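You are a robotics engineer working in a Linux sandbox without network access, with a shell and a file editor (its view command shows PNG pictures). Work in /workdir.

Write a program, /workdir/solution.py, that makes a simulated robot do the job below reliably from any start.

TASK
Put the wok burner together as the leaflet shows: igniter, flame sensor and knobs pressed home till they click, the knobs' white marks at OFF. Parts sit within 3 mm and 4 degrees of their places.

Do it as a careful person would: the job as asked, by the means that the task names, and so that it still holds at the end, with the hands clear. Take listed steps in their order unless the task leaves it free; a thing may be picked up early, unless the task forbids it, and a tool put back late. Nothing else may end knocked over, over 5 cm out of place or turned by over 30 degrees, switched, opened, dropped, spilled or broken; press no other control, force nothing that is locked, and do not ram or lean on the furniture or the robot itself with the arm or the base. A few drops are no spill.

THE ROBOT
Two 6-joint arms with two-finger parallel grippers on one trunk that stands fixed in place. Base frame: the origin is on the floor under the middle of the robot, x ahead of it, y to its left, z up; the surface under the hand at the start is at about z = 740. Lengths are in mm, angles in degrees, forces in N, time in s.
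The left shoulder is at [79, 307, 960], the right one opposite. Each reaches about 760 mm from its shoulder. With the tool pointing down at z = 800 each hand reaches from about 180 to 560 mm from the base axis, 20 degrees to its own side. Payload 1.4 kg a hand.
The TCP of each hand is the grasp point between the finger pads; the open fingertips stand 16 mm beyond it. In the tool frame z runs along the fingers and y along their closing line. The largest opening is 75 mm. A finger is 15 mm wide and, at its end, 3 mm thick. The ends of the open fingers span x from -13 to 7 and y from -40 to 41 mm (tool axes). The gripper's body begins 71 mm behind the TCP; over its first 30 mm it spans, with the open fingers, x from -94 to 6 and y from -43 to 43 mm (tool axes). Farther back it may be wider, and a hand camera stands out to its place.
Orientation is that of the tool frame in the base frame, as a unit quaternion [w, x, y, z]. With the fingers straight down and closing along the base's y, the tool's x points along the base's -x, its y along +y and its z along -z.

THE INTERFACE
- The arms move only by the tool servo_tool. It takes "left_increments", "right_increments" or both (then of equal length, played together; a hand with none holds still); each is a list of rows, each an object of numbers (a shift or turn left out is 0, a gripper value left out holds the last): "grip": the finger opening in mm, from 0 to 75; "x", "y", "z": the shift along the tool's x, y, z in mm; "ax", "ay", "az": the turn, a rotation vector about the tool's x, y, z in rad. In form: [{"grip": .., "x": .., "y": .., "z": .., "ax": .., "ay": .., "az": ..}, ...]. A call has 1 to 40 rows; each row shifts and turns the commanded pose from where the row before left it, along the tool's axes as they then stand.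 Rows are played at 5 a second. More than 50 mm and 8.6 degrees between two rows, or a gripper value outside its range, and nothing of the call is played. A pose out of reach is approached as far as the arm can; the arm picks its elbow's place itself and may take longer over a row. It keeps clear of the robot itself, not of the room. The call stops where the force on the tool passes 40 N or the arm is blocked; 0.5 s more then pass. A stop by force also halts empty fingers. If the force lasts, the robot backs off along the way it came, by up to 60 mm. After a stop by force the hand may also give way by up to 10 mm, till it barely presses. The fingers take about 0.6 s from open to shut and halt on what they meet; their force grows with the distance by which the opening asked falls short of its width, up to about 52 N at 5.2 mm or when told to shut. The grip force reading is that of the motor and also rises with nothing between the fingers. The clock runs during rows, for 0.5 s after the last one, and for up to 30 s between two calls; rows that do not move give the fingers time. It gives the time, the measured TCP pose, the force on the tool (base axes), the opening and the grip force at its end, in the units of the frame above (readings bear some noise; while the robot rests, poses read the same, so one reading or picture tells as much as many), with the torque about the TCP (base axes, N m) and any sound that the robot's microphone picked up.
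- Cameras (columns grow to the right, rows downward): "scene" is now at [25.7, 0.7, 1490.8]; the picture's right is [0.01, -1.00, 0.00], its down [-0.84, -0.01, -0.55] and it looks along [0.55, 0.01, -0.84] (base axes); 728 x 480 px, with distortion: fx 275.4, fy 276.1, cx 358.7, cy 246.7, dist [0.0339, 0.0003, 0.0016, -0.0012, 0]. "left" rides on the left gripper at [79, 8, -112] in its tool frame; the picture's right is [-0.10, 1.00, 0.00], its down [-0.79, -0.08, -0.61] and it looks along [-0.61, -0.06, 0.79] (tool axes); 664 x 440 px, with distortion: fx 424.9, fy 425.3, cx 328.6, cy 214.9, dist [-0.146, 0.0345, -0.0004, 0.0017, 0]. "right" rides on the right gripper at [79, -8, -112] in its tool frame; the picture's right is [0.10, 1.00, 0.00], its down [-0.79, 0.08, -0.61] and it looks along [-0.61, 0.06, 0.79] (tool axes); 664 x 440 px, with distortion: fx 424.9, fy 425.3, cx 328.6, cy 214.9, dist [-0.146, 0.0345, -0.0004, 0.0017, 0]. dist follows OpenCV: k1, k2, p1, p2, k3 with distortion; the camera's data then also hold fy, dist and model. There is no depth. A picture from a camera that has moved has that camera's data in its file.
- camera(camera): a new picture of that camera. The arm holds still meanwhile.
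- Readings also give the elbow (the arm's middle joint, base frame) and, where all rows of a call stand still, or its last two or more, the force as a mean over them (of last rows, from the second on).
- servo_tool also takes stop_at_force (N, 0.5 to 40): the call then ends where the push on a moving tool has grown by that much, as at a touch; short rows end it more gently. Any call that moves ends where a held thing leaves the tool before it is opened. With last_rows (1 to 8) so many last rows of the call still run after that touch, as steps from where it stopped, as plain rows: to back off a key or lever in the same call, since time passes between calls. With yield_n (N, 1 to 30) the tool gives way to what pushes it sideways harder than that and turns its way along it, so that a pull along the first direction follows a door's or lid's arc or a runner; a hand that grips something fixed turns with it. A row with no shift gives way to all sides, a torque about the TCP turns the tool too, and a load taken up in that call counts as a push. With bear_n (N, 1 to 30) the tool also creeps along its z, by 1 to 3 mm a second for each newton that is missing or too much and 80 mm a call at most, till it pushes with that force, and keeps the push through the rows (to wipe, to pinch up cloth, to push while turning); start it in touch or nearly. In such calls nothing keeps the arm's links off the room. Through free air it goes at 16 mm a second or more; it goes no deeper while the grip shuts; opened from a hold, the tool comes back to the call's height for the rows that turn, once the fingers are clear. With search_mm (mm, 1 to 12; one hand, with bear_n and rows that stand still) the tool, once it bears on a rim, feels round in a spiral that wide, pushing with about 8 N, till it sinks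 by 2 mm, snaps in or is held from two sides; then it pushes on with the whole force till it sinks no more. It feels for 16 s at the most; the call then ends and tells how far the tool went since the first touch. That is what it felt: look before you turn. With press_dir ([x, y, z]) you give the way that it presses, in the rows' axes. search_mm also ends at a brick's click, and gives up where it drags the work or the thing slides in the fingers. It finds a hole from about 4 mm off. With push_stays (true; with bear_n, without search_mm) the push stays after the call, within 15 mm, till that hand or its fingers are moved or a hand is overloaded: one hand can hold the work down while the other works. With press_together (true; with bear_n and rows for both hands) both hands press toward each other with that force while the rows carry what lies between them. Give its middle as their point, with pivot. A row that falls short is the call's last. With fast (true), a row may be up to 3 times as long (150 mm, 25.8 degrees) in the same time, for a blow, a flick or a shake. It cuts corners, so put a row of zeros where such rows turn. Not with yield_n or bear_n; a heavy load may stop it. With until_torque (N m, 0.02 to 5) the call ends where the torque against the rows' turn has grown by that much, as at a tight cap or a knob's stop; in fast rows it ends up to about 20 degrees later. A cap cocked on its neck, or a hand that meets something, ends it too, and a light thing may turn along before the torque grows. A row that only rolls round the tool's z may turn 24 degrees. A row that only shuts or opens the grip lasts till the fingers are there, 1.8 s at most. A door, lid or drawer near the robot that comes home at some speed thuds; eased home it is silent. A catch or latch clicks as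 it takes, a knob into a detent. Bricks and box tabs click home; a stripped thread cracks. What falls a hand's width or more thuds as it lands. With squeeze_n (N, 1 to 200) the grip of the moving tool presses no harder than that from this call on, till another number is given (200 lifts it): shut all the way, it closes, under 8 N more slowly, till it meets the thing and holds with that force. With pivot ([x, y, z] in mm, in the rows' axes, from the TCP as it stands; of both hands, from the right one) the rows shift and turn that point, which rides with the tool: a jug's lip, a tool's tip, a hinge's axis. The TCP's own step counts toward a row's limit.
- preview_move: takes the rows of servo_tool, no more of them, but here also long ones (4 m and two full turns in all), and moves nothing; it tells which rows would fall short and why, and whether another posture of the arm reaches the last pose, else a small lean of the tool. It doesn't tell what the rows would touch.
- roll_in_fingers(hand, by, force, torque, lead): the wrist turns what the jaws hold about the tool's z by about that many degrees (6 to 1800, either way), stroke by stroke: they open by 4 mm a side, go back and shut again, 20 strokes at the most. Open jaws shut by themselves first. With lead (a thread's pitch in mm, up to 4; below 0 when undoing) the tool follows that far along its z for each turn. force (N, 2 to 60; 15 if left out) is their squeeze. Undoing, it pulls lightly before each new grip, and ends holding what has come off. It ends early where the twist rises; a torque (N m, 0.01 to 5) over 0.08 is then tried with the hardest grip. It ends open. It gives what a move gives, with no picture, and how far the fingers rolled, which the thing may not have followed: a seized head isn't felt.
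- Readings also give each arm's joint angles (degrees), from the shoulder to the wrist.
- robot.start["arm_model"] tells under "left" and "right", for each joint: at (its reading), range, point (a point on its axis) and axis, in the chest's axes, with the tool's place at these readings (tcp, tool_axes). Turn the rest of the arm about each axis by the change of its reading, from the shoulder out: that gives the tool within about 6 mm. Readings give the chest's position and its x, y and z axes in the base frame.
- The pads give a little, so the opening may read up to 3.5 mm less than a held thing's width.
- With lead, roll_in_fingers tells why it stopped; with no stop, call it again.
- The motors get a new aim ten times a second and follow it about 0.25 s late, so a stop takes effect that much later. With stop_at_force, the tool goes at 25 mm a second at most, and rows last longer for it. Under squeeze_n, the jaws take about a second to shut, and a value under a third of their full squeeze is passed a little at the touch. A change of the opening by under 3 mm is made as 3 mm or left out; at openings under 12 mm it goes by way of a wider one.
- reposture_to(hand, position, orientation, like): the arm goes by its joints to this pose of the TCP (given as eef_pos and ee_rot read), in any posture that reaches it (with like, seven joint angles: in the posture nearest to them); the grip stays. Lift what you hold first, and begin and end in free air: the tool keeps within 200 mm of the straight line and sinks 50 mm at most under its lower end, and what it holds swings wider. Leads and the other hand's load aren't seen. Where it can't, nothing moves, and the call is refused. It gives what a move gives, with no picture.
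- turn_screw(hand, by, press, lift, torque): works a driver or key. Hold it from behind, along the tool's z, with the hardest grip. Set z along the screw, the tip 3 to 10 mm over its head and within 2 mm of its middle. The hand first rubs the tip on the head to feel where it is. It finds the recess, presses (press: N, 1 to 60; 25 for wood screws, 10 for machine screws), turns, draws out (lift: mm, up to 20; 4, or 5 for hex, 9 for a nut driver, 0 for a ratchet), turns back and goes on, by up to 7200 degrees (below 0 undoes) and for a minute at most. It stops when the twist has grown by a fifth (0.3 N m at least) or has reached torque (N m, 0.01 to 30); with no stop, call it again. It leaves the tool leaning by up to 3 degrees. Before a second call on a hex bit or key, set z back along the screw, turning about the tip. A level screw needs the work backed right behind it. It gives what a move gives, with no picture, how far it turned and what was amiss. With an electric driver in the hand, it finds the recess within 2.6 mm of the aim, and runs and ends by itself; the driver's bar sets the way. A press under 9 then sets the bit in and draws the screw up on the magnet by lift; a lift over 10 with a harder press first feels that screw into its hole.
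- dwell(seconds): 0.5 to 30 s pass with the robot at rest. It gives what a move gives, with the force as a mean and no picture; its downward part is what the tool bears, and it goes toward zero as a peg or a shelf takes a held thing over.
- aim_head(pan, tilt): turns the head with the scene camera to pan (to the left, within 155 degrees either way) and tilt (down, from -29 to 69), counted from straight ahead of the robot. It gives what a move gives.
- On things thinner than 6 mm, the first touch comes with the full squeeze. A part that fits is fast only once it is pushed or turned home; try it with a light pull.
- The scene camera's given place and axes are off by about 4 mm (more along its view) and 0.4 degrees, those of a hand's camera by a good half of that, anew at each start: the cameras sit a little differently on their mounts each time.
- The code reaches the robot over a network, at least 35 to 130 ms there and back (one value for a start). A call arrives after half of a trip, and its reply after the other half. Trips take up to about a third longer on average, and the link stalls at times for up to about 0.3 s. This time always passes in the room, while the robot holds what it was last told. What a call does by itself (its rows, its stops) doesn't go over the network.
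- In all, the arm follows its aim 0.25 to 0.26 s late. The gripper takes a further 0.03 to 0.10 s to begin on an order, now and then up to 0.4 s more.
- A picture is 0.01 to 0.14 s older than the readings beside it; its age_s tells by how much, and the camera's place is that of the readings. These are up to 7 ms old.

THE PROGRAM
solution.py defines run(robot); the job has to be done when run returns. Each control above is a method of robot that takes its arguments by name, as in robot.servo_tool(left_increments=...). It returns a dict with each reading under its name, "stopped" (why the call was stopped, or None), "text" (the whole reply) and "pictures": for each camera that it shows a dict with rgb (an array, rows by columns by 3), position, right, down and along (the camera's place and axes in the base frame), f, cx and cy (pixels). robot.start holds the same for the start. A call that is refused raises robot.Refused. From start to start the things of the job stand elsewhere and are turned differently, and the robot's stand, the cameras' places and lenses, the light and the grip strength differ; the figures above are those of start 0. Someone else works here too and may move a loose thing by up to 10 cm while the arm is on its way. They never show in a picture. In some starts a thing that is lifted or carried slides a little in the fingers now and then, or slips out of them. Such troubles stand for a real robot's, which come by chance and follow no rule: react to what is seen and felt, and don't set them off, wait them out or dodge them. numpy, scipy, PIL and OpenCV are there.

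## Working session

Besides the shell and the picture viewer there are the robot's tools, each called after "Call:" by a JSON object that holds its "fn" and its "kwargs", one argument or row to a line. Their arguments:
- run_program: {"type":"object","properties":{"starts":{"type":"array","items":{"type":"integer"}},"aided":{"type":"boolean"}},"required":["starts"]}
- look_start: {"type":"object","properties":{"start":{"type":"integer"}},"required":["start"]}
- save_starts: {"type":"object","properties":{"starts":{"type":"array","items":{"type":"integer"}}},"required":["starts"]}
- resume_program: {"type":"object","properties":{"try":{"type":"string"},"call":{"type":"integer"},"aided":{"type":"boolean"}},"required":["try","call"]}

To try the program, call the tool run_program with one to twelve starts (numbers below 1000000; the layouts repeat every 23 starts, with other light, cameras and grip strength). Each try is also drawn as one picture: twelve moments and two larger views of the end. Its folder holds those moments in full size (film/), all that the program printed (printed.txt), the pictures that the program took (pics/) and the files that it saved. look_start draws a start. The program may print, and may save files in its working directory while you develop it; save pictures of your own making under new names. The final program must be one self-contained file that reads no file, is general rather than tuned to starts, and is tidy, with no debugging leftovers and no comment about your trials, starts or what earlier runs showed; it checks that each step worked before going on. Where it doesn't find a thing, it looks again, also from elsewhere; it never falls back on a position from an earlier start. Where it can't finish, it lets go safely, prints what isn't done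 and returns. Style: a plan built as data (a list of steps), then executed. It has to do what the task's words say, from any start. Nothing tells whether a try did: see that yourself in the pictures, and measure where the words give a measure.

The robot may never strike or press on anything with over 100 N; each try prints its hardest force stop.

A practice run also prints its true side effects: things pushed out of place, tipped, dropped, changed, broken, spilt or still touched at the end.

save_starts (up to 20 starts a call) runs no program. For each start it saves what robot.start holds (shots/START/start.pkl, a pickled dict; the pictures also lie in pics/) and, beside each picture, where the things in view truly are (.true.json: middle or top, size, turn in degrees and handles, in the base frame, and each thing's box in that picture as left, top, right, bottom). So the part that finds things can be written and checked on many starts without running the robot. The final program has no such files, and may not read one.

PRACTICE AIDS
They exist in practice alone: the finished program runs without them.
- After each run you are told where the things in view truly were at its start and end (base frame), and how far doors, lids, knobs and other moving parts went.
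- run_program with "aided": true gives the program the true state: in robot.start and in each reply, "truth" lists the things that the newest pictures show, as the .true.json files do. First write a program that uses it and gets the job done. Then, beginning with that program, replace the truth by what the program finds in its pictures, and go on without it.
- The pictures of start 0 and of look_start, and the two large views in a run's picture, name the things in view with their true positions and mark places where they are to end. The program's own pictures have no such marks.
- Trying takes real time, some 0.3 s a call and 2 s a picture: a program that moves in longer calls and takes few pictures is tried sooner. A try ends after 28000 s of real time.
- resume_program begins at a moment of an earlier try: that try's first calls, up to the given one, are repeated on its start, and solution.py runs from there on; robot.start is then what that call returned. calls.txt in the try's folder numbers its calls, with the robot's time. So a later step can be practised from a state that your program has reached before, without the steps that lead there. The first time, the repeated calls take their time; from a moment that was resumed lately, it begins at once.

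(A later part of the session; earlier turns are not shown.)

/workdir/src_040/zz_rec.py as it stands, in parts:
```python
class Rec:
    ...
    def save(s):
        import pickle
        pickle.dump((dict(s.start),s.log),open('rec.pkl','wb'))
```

View /workdir/tmp/m206.png

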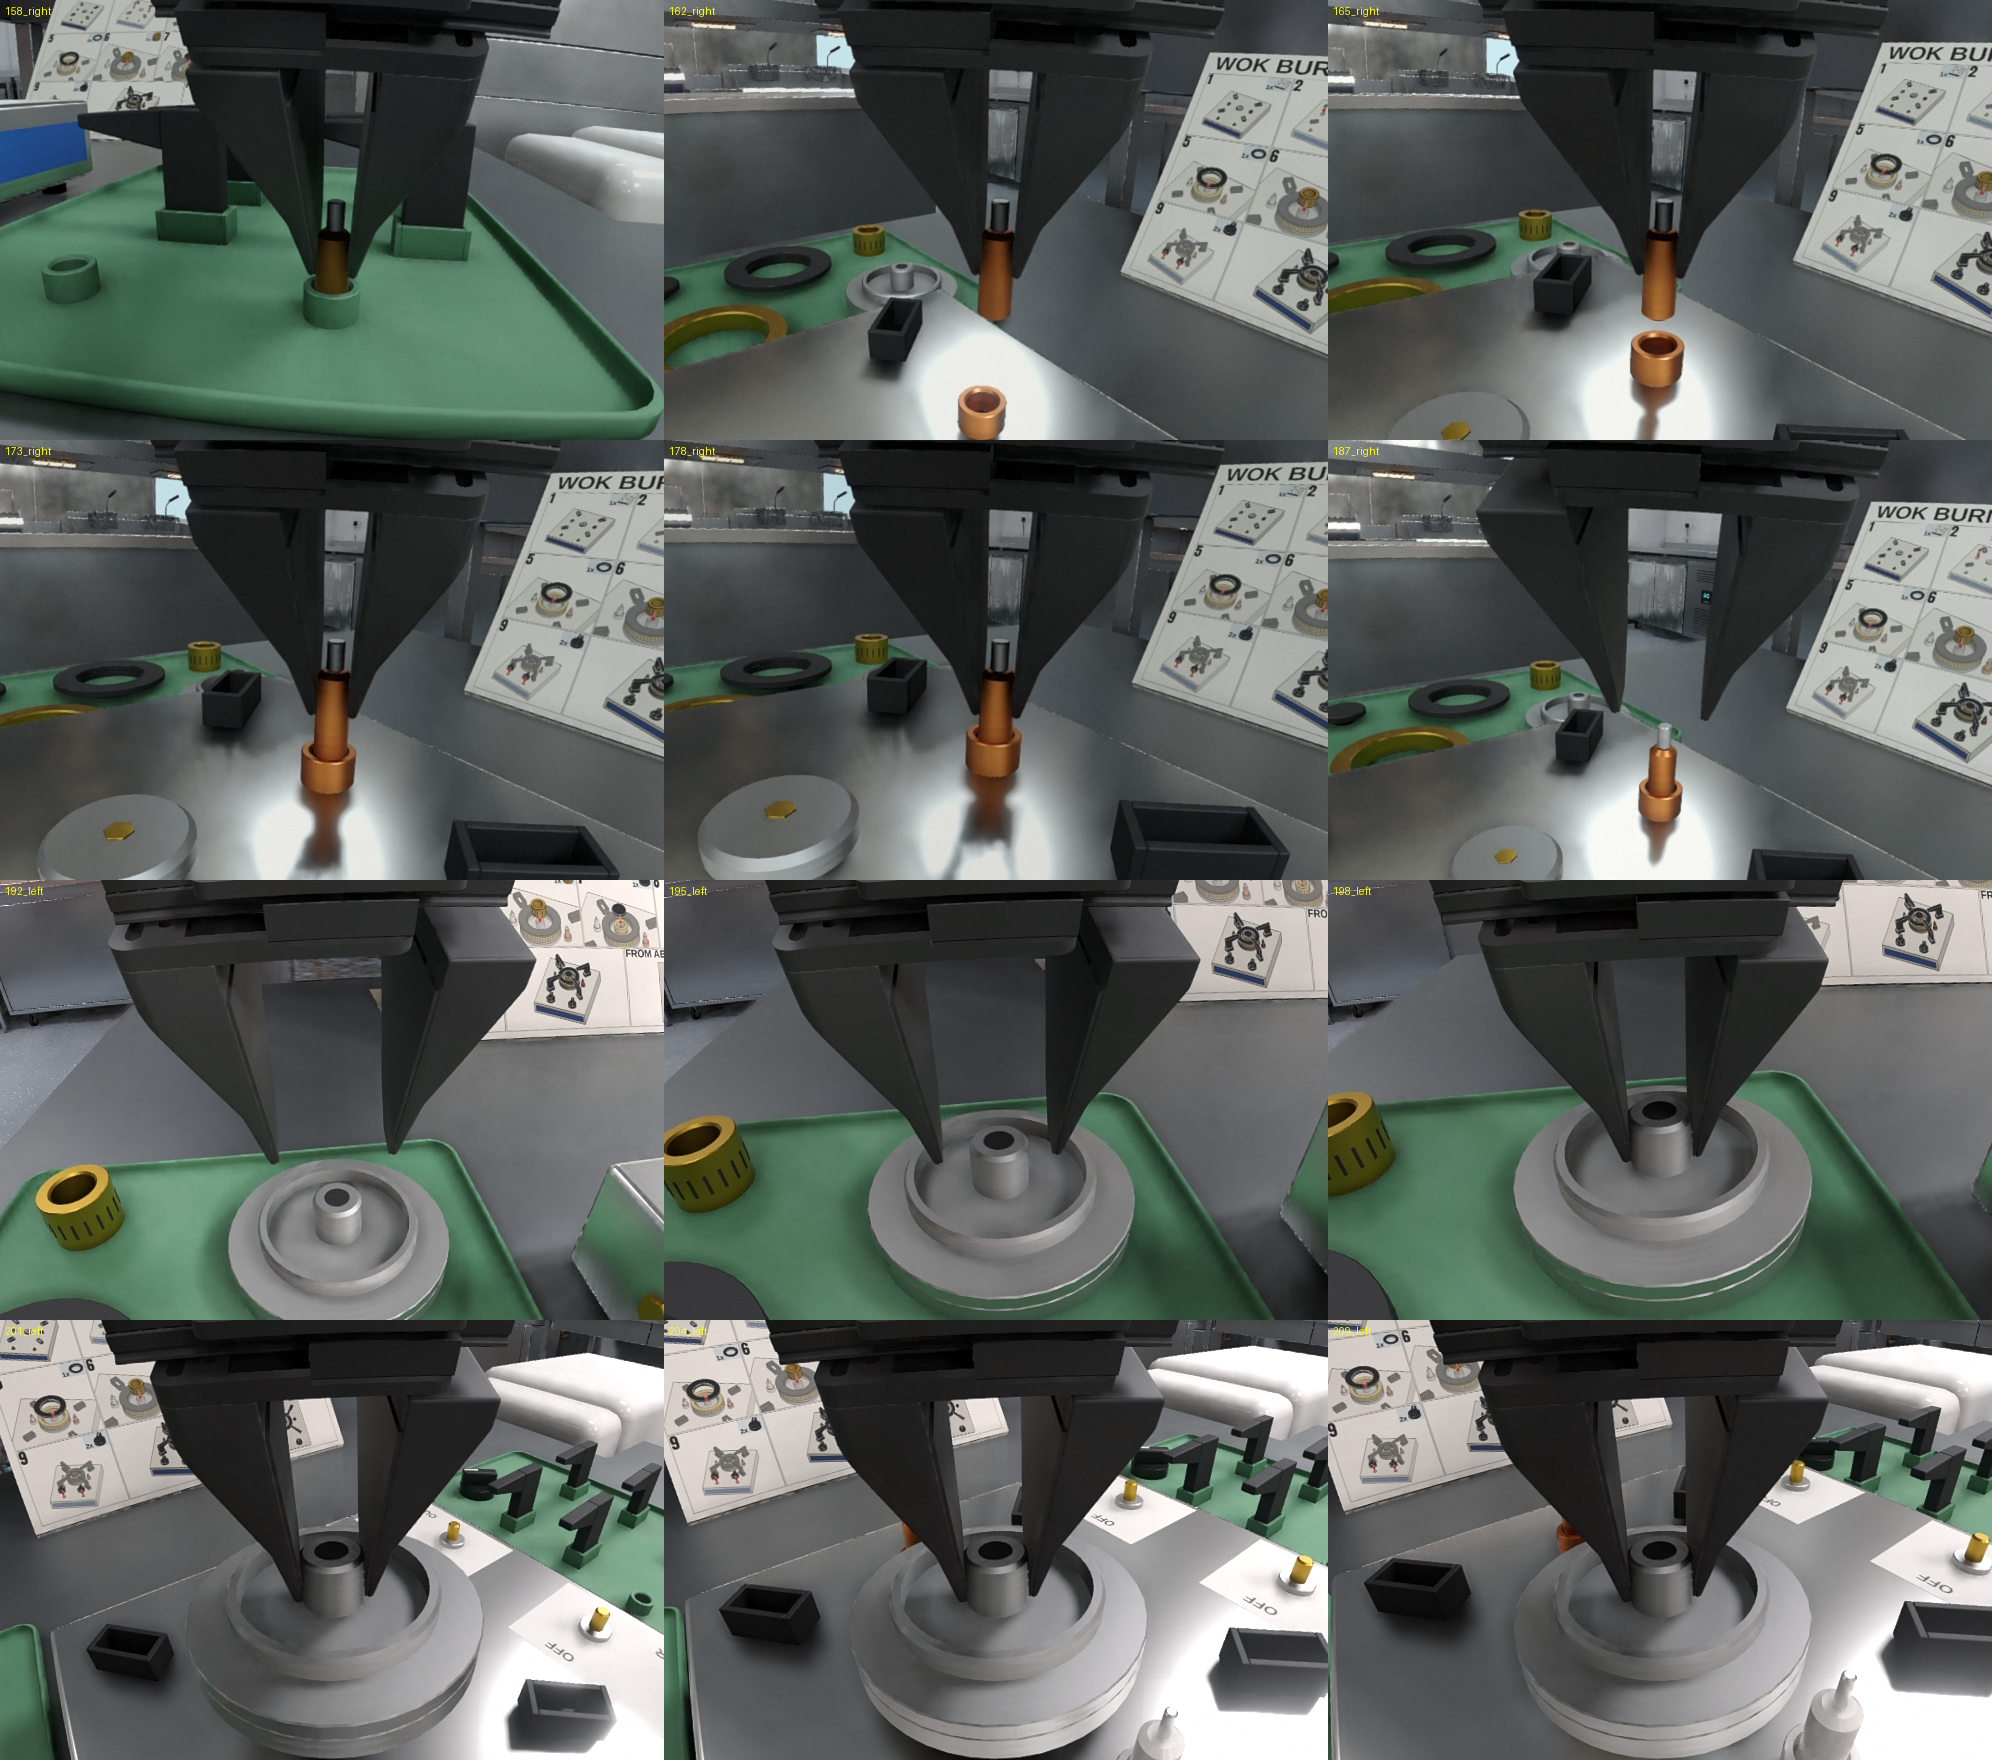

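```bash
cd /workdir && python3 -c "
from PIL import Image, ImageDraw
d='runs/040_start206/pics/'
names=['523_left','564_left','587_left','568_right','685_right','735_right']
ims=[Image.open(d+n+'.png').convert('RGB').rotate(180) for n in names]
w,h=ims[0].size
M=Image.new('RGB',(w*3,h*2))
for i,im in enumerate(ims):
    ImageDraw.Draw(im).text((5,5),names[i],fill=(255,255,0))
    M.paste(im,((i%3)*w,(i//3)*h))
M.save('tmp/m206.png')
"; grep -n -i -E "open\(|pickle|truth|imwrite|\.save\(|debug|trial|start [0-9]|TODO|XXX|earlier run" solution.py; grep -n "print(" solution.py; python3 -m pyflakes solution.py 2>&1 | head; awk 'length>125' solution.py | wc -l
```

```text
1051:    trial, eye, ratings, evidence = Thing(belief, shape), Thing(belief, None), [], 1.0
1053:        trial.put(belief, guess, np.zeros(6))
1054:        trial.loosen(sigmas(3, 8), shape.middle)
1057:            trial.learn(eye, trial.fit(picture, eye, others))
1058:        guess = trial.frame()
1061:        fit = trial.fit(picture, eye, others)
1980:            print(f"Trying to {step.name}: {trouble}.")
1991:    print("Not done: " + ", ".join(not_done) if not_done else "The burner is put together.")
python3.13: No module named pyflakes
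10
```

View /workdir/tmp/m206.png

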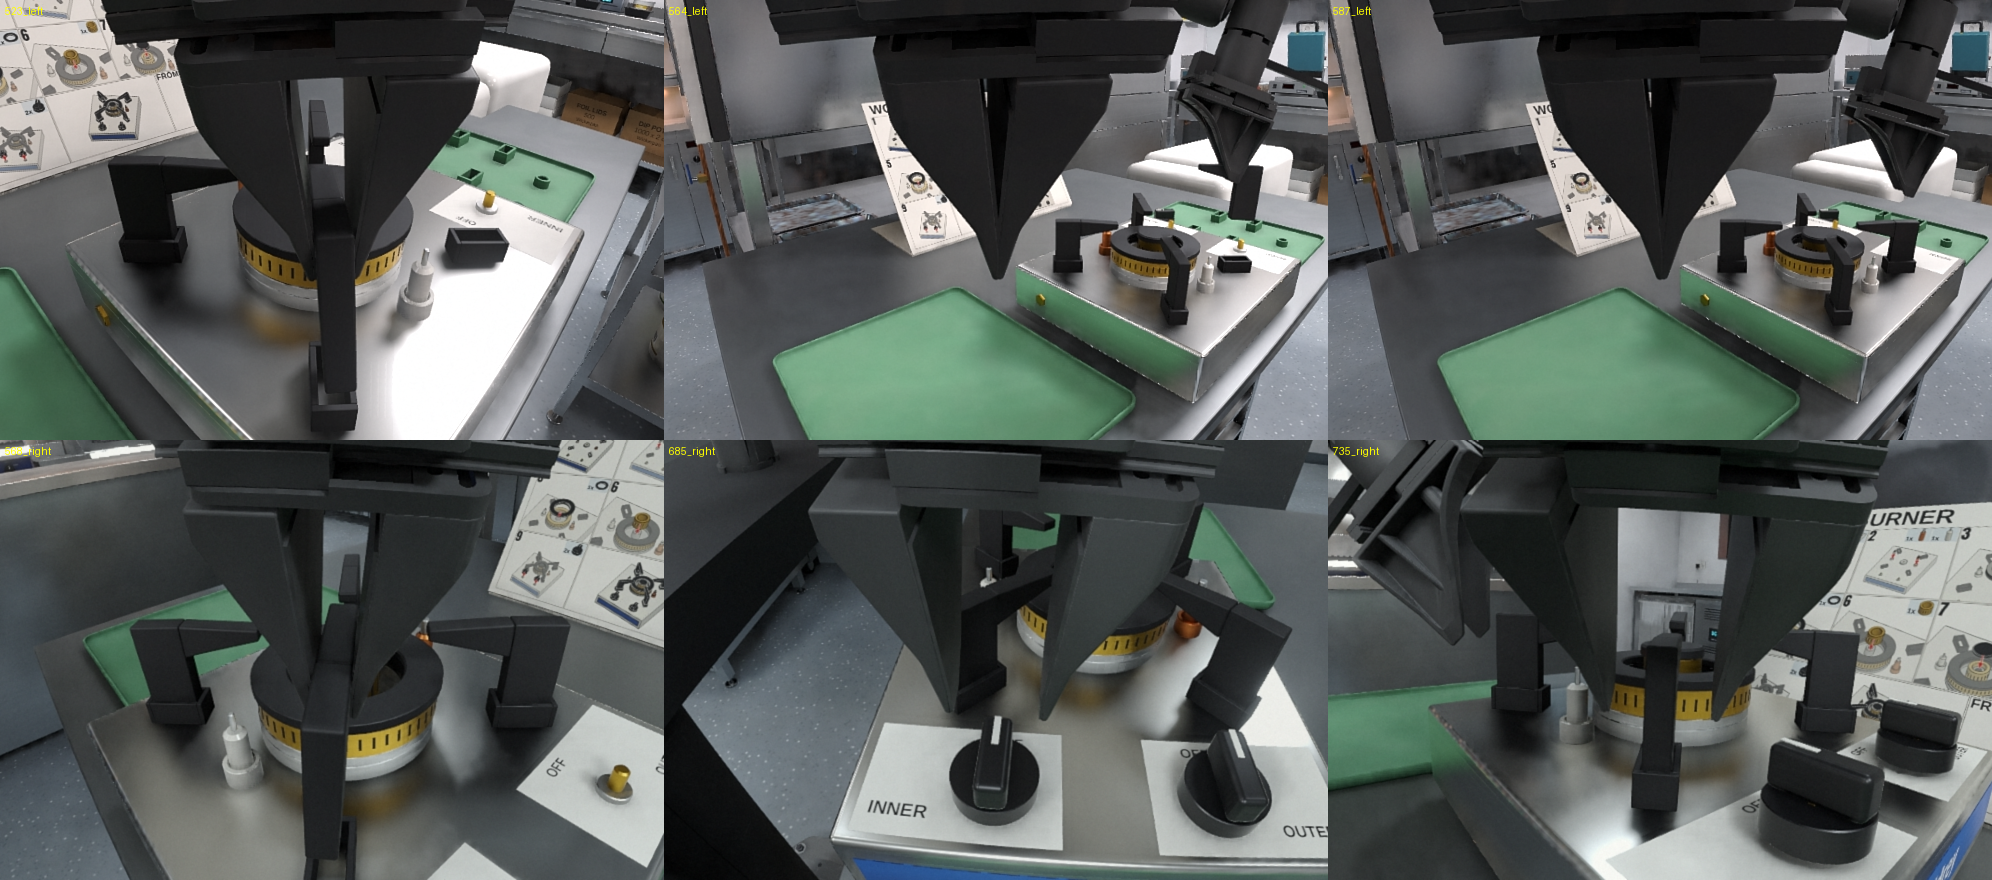

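```bash
cd /workdir && for s in 200 201 202 203 204 205 206 207 208 209; do echo "== $s"; cat runs/040_start$s/printed.txt; cmp runs/040_start$s/solution.py solution.py; tail -1 runs/040_start$s/calls.txt; done
```

```text
== 200
The burner is put together.
655 1159.9 s servo_tool
== 201
The burner is put together.
705 1276.2 s servo_tool
== 202
Trying to fit the inner cap: it does not seem to be where it was.
The burner is put together.
788 1390.6 s servo_tool
== 203
Trying to fit the pan support: it does not go in.
The burner is put together.
800 1393.7 s servo_tool
== 204
Trying to fit the inner cap: it does not seem to be where it was.
The burner is put together.
739 1386.8 s servo_tool
== 205
Trying to fit the outer cap ring: it does not seem to be where it was.
Trying to fit the knob: a move was cut short.
The burner is put together.
738 1276.2 s servo_tool
== 206
Trying to fit the inner cap: a move was stopped in row 5 (left hand): the held thing left the tool; the commanded pose is now the measured one.
The burner is put together.
688 1220.8 s servo_tool
== 207
Trying to fit the inner cap: it does not seem to be where it was.
Trying to fit the knob: the hand is held up.
Trying to fit the knob: the hand is held up.
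Trying to fit the knob: it does not seem to be where it was.
The burner is put together.
698 1361.3 s servo_tool
== 208
Trying to fit the knob: a move was cut short.
The burner is put together.
621 1084.9 s servo_tool
== 209
Trying to fit the inner cap: it does not seem to be where it was.
The burner is put together.
662 1142.6 s servo_tool
```

```bash
cd /workdir && sed -n 1,40p solution.py && echo ... && sed -n 1880,1991p solution.py && echo && grep -n "#" solution.py | head -80
```

```text
import contextlib
import functools
import itertools
import math
import re
from collections import namedtuple

import cv2
import numpy as np
from scipy.sparse.csgraph import shortest_path
from scipy.spatial import ConvexHull
from scipy.spatial.transform import Rotation

# Lengths are in mm and forces in N. A pose is a 4 x 4 matrix.
TABLE = 740.0
UP = np.array([0.0, 0.0, 1.0])


class Failed(Exception):
    """A step did not work out."""


# ---------------------------------------------------------------- poses

def rot(vector):
    return cv2.Rodrigues(np.asarray(vector, float))[0]


def rotvec(matrix):
    return Rotation.from_matrix(matrix[:3, :3]).as_rotvec()


def pose(place=(0, 0, 0), axes=None, yaw=0.0):
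    out = np.eye(4)
    out[:3, :3] = rot(UP * math.radians(yaw)) if axes is None else axes
    out[:3, 3] = place
    return out


def inv(frame):
...
    def survey(self):
        self.scene.survey()
        self.base_home = self.scene.base.frame()

    def move_base(self, goal):
        scene = self.scene
        scene.find_base()
        for _ in range(3):
            off = gap(scene.base.frame(), goal)
            if math.hypot(*off[:2]) < 15 and abs(off[5]) < 0.1:
                return
            self.clear_hands()
            self.hands.slide_base(goal)
        raise Failed("the base does not come along")

    def draw_base_near(self):
        """The burner is out of reach where it stands, so the base is drawn in between the trays."""
        x, y = np.mean([tray.frame()[:2, 3] for tray in self.scene.trays], axis=0)
        self.move_base(pose((max(x - 60, WORKING_DISTANCE), y, TABLE), yaw=90 * round(yaw_of(self.base_home) / 90)))

    def put_base_back(self):
        if self.base_home is not None:
            self.move_base(self.base_home)

    def site_of(self, seat):
        on = next((part for part, _ in self.fitted if part.kind is seat.on), self.scene.base)
        return Site(on, seat.local, seat.kind.entry)

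    def is_seated(self, part, site):
        off, middle = self.hands.misplacement(part, site), part.shape.middle
        if np.linalg.norm((apply(off, middle) - middle)[:2]) > 4 + 4 * part.has_clicked:
            return False
        if part.kind.clicks:
            return part.has_clicked and (part.is_round or abs(yaw_of(off)) < 3.5)
        return off[2, 3] < 2.5 and tilt_of(off) < (3.5 if part.is_round else 6)

    def route(self, seat, part, frame):
        """The first hop of the part's easiest route from that pose to the seat; None if there is none."""
        kind, site = seat.kind, self.site_of(seat)
        stops = [self.site_of(other) for other in self.free_seats if other.kind is kind is SUPPORT and other is not seat]
        stops += [Site(self.scene.base, pose(spot, yaw=turn), 0) for spot in BARE_SPOTS for turn in range(0, 360, 30)
                  if not kind.is_round]
        stops += [site] * kind.clicks
        hops = [Planner(self.scene, part, frame).first_hop(stops, site, by_relay) for by_relay in {False, tilt_of(frame) > 10}]
        return min(filter(None, hops), key=lambda hop: hop.cost, default=None)

    def choose(self, seat, parts):
        """The part that is easiest to bring to the seat, and its first hop; a fallen one may have to be laid down anew."""
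        part, hop = min(((part, self.route(seat, part, part.frame())) for part in parts),
                        key=lambda option: option[1].cost if option[1] else math.inf)
        if not hop and part.was_taken and (part.kind is not KNOB or tilt_of(part.frame()) > 10):
            hop = next((hop for hop, frame in Planner(self.scene, part).clearings() if self.route(seat, part, frame)), None)
        return part, hop

    def fit(self, kind):
        """Brings a part of this kind to the farthest of its free seats; one that has been taken up goes first."""
        self.draw_base_near()
        seat = max((seat for seat in self.free_seats if seat.kind is kind),
                   key=lambda seat: self.scene.site_frame(self.site_of(seat))[:2, 3] @ [2, 1])
        parts = [part for part in self.scene.parts if part.kind is kind and all(part is not done for done, _ in self.fitted)]
        site = self.site_of(seat)
        for _ in range(6):
            known = self.scene.find([part for part in parts if part.was_taken] or parts)
            if self.is_seated(known[0], site):
                return self.count_in(known[0], seat)
            part, hop = self.choose(seat, known)
            if not hop:
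                self.hands.draw_nearer(part)
                continue
            self.hands.carry(part, hop)
            if hop.is_last and part in self.scene.things and not self.is_seated(part, site):
                self.scene.confirm(part)
        raise Failed("it does not come to sit in its place")

    def count_in(self, part, seat):
        base = self.scene.base
        part.put(base, inv(base.frame()) @ self.scene.site_frame(self.site_of(seat)),
                 sigmas((0.7, 0.7, 0.2), (0.2, 0.2, 2 * (not part.is_round))))
        self.fitted.append((part, seat))
        self.free_seats = [other for other in self.free_seats if other is not seat]

    def clear_hands(self):
        for arm in self.mover.arms:
            self.mover.park(arm)


def build_plan(job):
    return [Step("find the base and the parts", job.survey),
            Step("draw the base near", job.draw_base_near),
            *(Step(f"fit the {seat.kind.name}", job.fit, (seat.kind,), tries=6) for seat in SEATS),
            Step("put the base back", job.put_base_back, tidies=True),
            Step("clear the hands", job.clear_hands, tidies=True)]


def execute(job, step):
    for _ in range(step.tries):
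        try:
            step.action(*step.arguments)
            return True
        except Failed as trouble:
            print(f"Trying to {step.name}: {trouble}.")
            with contextlib.suppress(Failed):
                job.clear_hands()
    return False


def run(robot):
    job, not_done = Job(robot), []
    for step in build_plan(job):
        if (not_done and not step.tidies) or not execute(job, step):
            not_done.append(step.name)
    print("Not done: " + ", ".join(not_done) if not_done else "The burner is put together.")

14:# Lengths are in mm and forces in N. A pose is a 4 x 4 matrix.
23:# ---------------------------------------------------------------- poses
89:# ---------------------------------------------------------------- solids and their edges
266:# ---------------------------------------------------------------- the things of the job and the hand
286:# A grip: the width between the fingers, how low their tips go on the part, how far the tips reach past the spot that
287:# they hold, where that spot lies on the part, the hand's headings that suit it, and how much wider the fingers open.
292:# A pinch picks up a part that has fallen over: the width, the spot held, the part's axis that the fingers close along,
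293:# whether it fits at any turn of the part, and how much wider the fingers open.
297:# A kind of part: `entry` is how deep it sinks into its seat, `clicks` whether it has to be pressed home, and `stored`
298:# its shape together with the holder that it stands in on the tray.
337:# A seat: the kind of part that belongs there, the kind that it rests on (None for the base), and its pose from there.
347:# Levels of a finger in the tool frame: z, its far and near x, and its thickness.
402:# ---------------------------------------------------------------- pictures (all poses are in the camera's frame)
542:# ---------------------------------------------------------------- what is believed about poses
661:# ---------------------------------------------------------------- the arms
810:# ---------------------------------------------------------------- moving
957:# ---------------------------------------------------------------- making out a part that has fallen
959:# A picture with the camera's pose, and the other shapes in the camera's frame.
961:# A pose with a rating from 0 to 1; of two that rate alike, the one that explains more edges has more merit.
1085:# ---------------------------------------------------------------- seeing
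1088:# Where to look, from a tray's middle, and how far the hand is turned.
1092:# The turn and the least lean of the hand for a close look at a fallen part.
1094:# What a held part may have done: how far it has slid down, how much it may differ from that, and how unlikely it is.
1372:# ---------------------------------------------------------------- choosing arms and grips
1374:# A site for a part: the thing that it lies on, its pose from there in the base's axes, and how deep the part sinks in.
1376:# A hop carries a part to a site: `hold` is the tool's pose on the part, `spin` the part's turn on the site. A `relay`
1377:# is the hop of the other hand that picks the part up and holds it out.
1536:        if kind.clicks:  # it takes a straight push, and a knob's turn is best seen along its bar
1548:            if by_relay and kind is KNOB:  # its mark has to be seen first
1570:# ---------------------------------------------------------------- handling
1628:        if part.kind is not SUPPORT:  # the hand that holds a small part sees little of how it is turned
1863:        if isinstance(first.grip, Pinch) and part.kind is KNOB:  # its mark has to be seen anew
1867:# ---------------------------------------------------------------- the job
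1869:# A step is tried so many times; one that tidies up is done even when an earlier one has failed.
```

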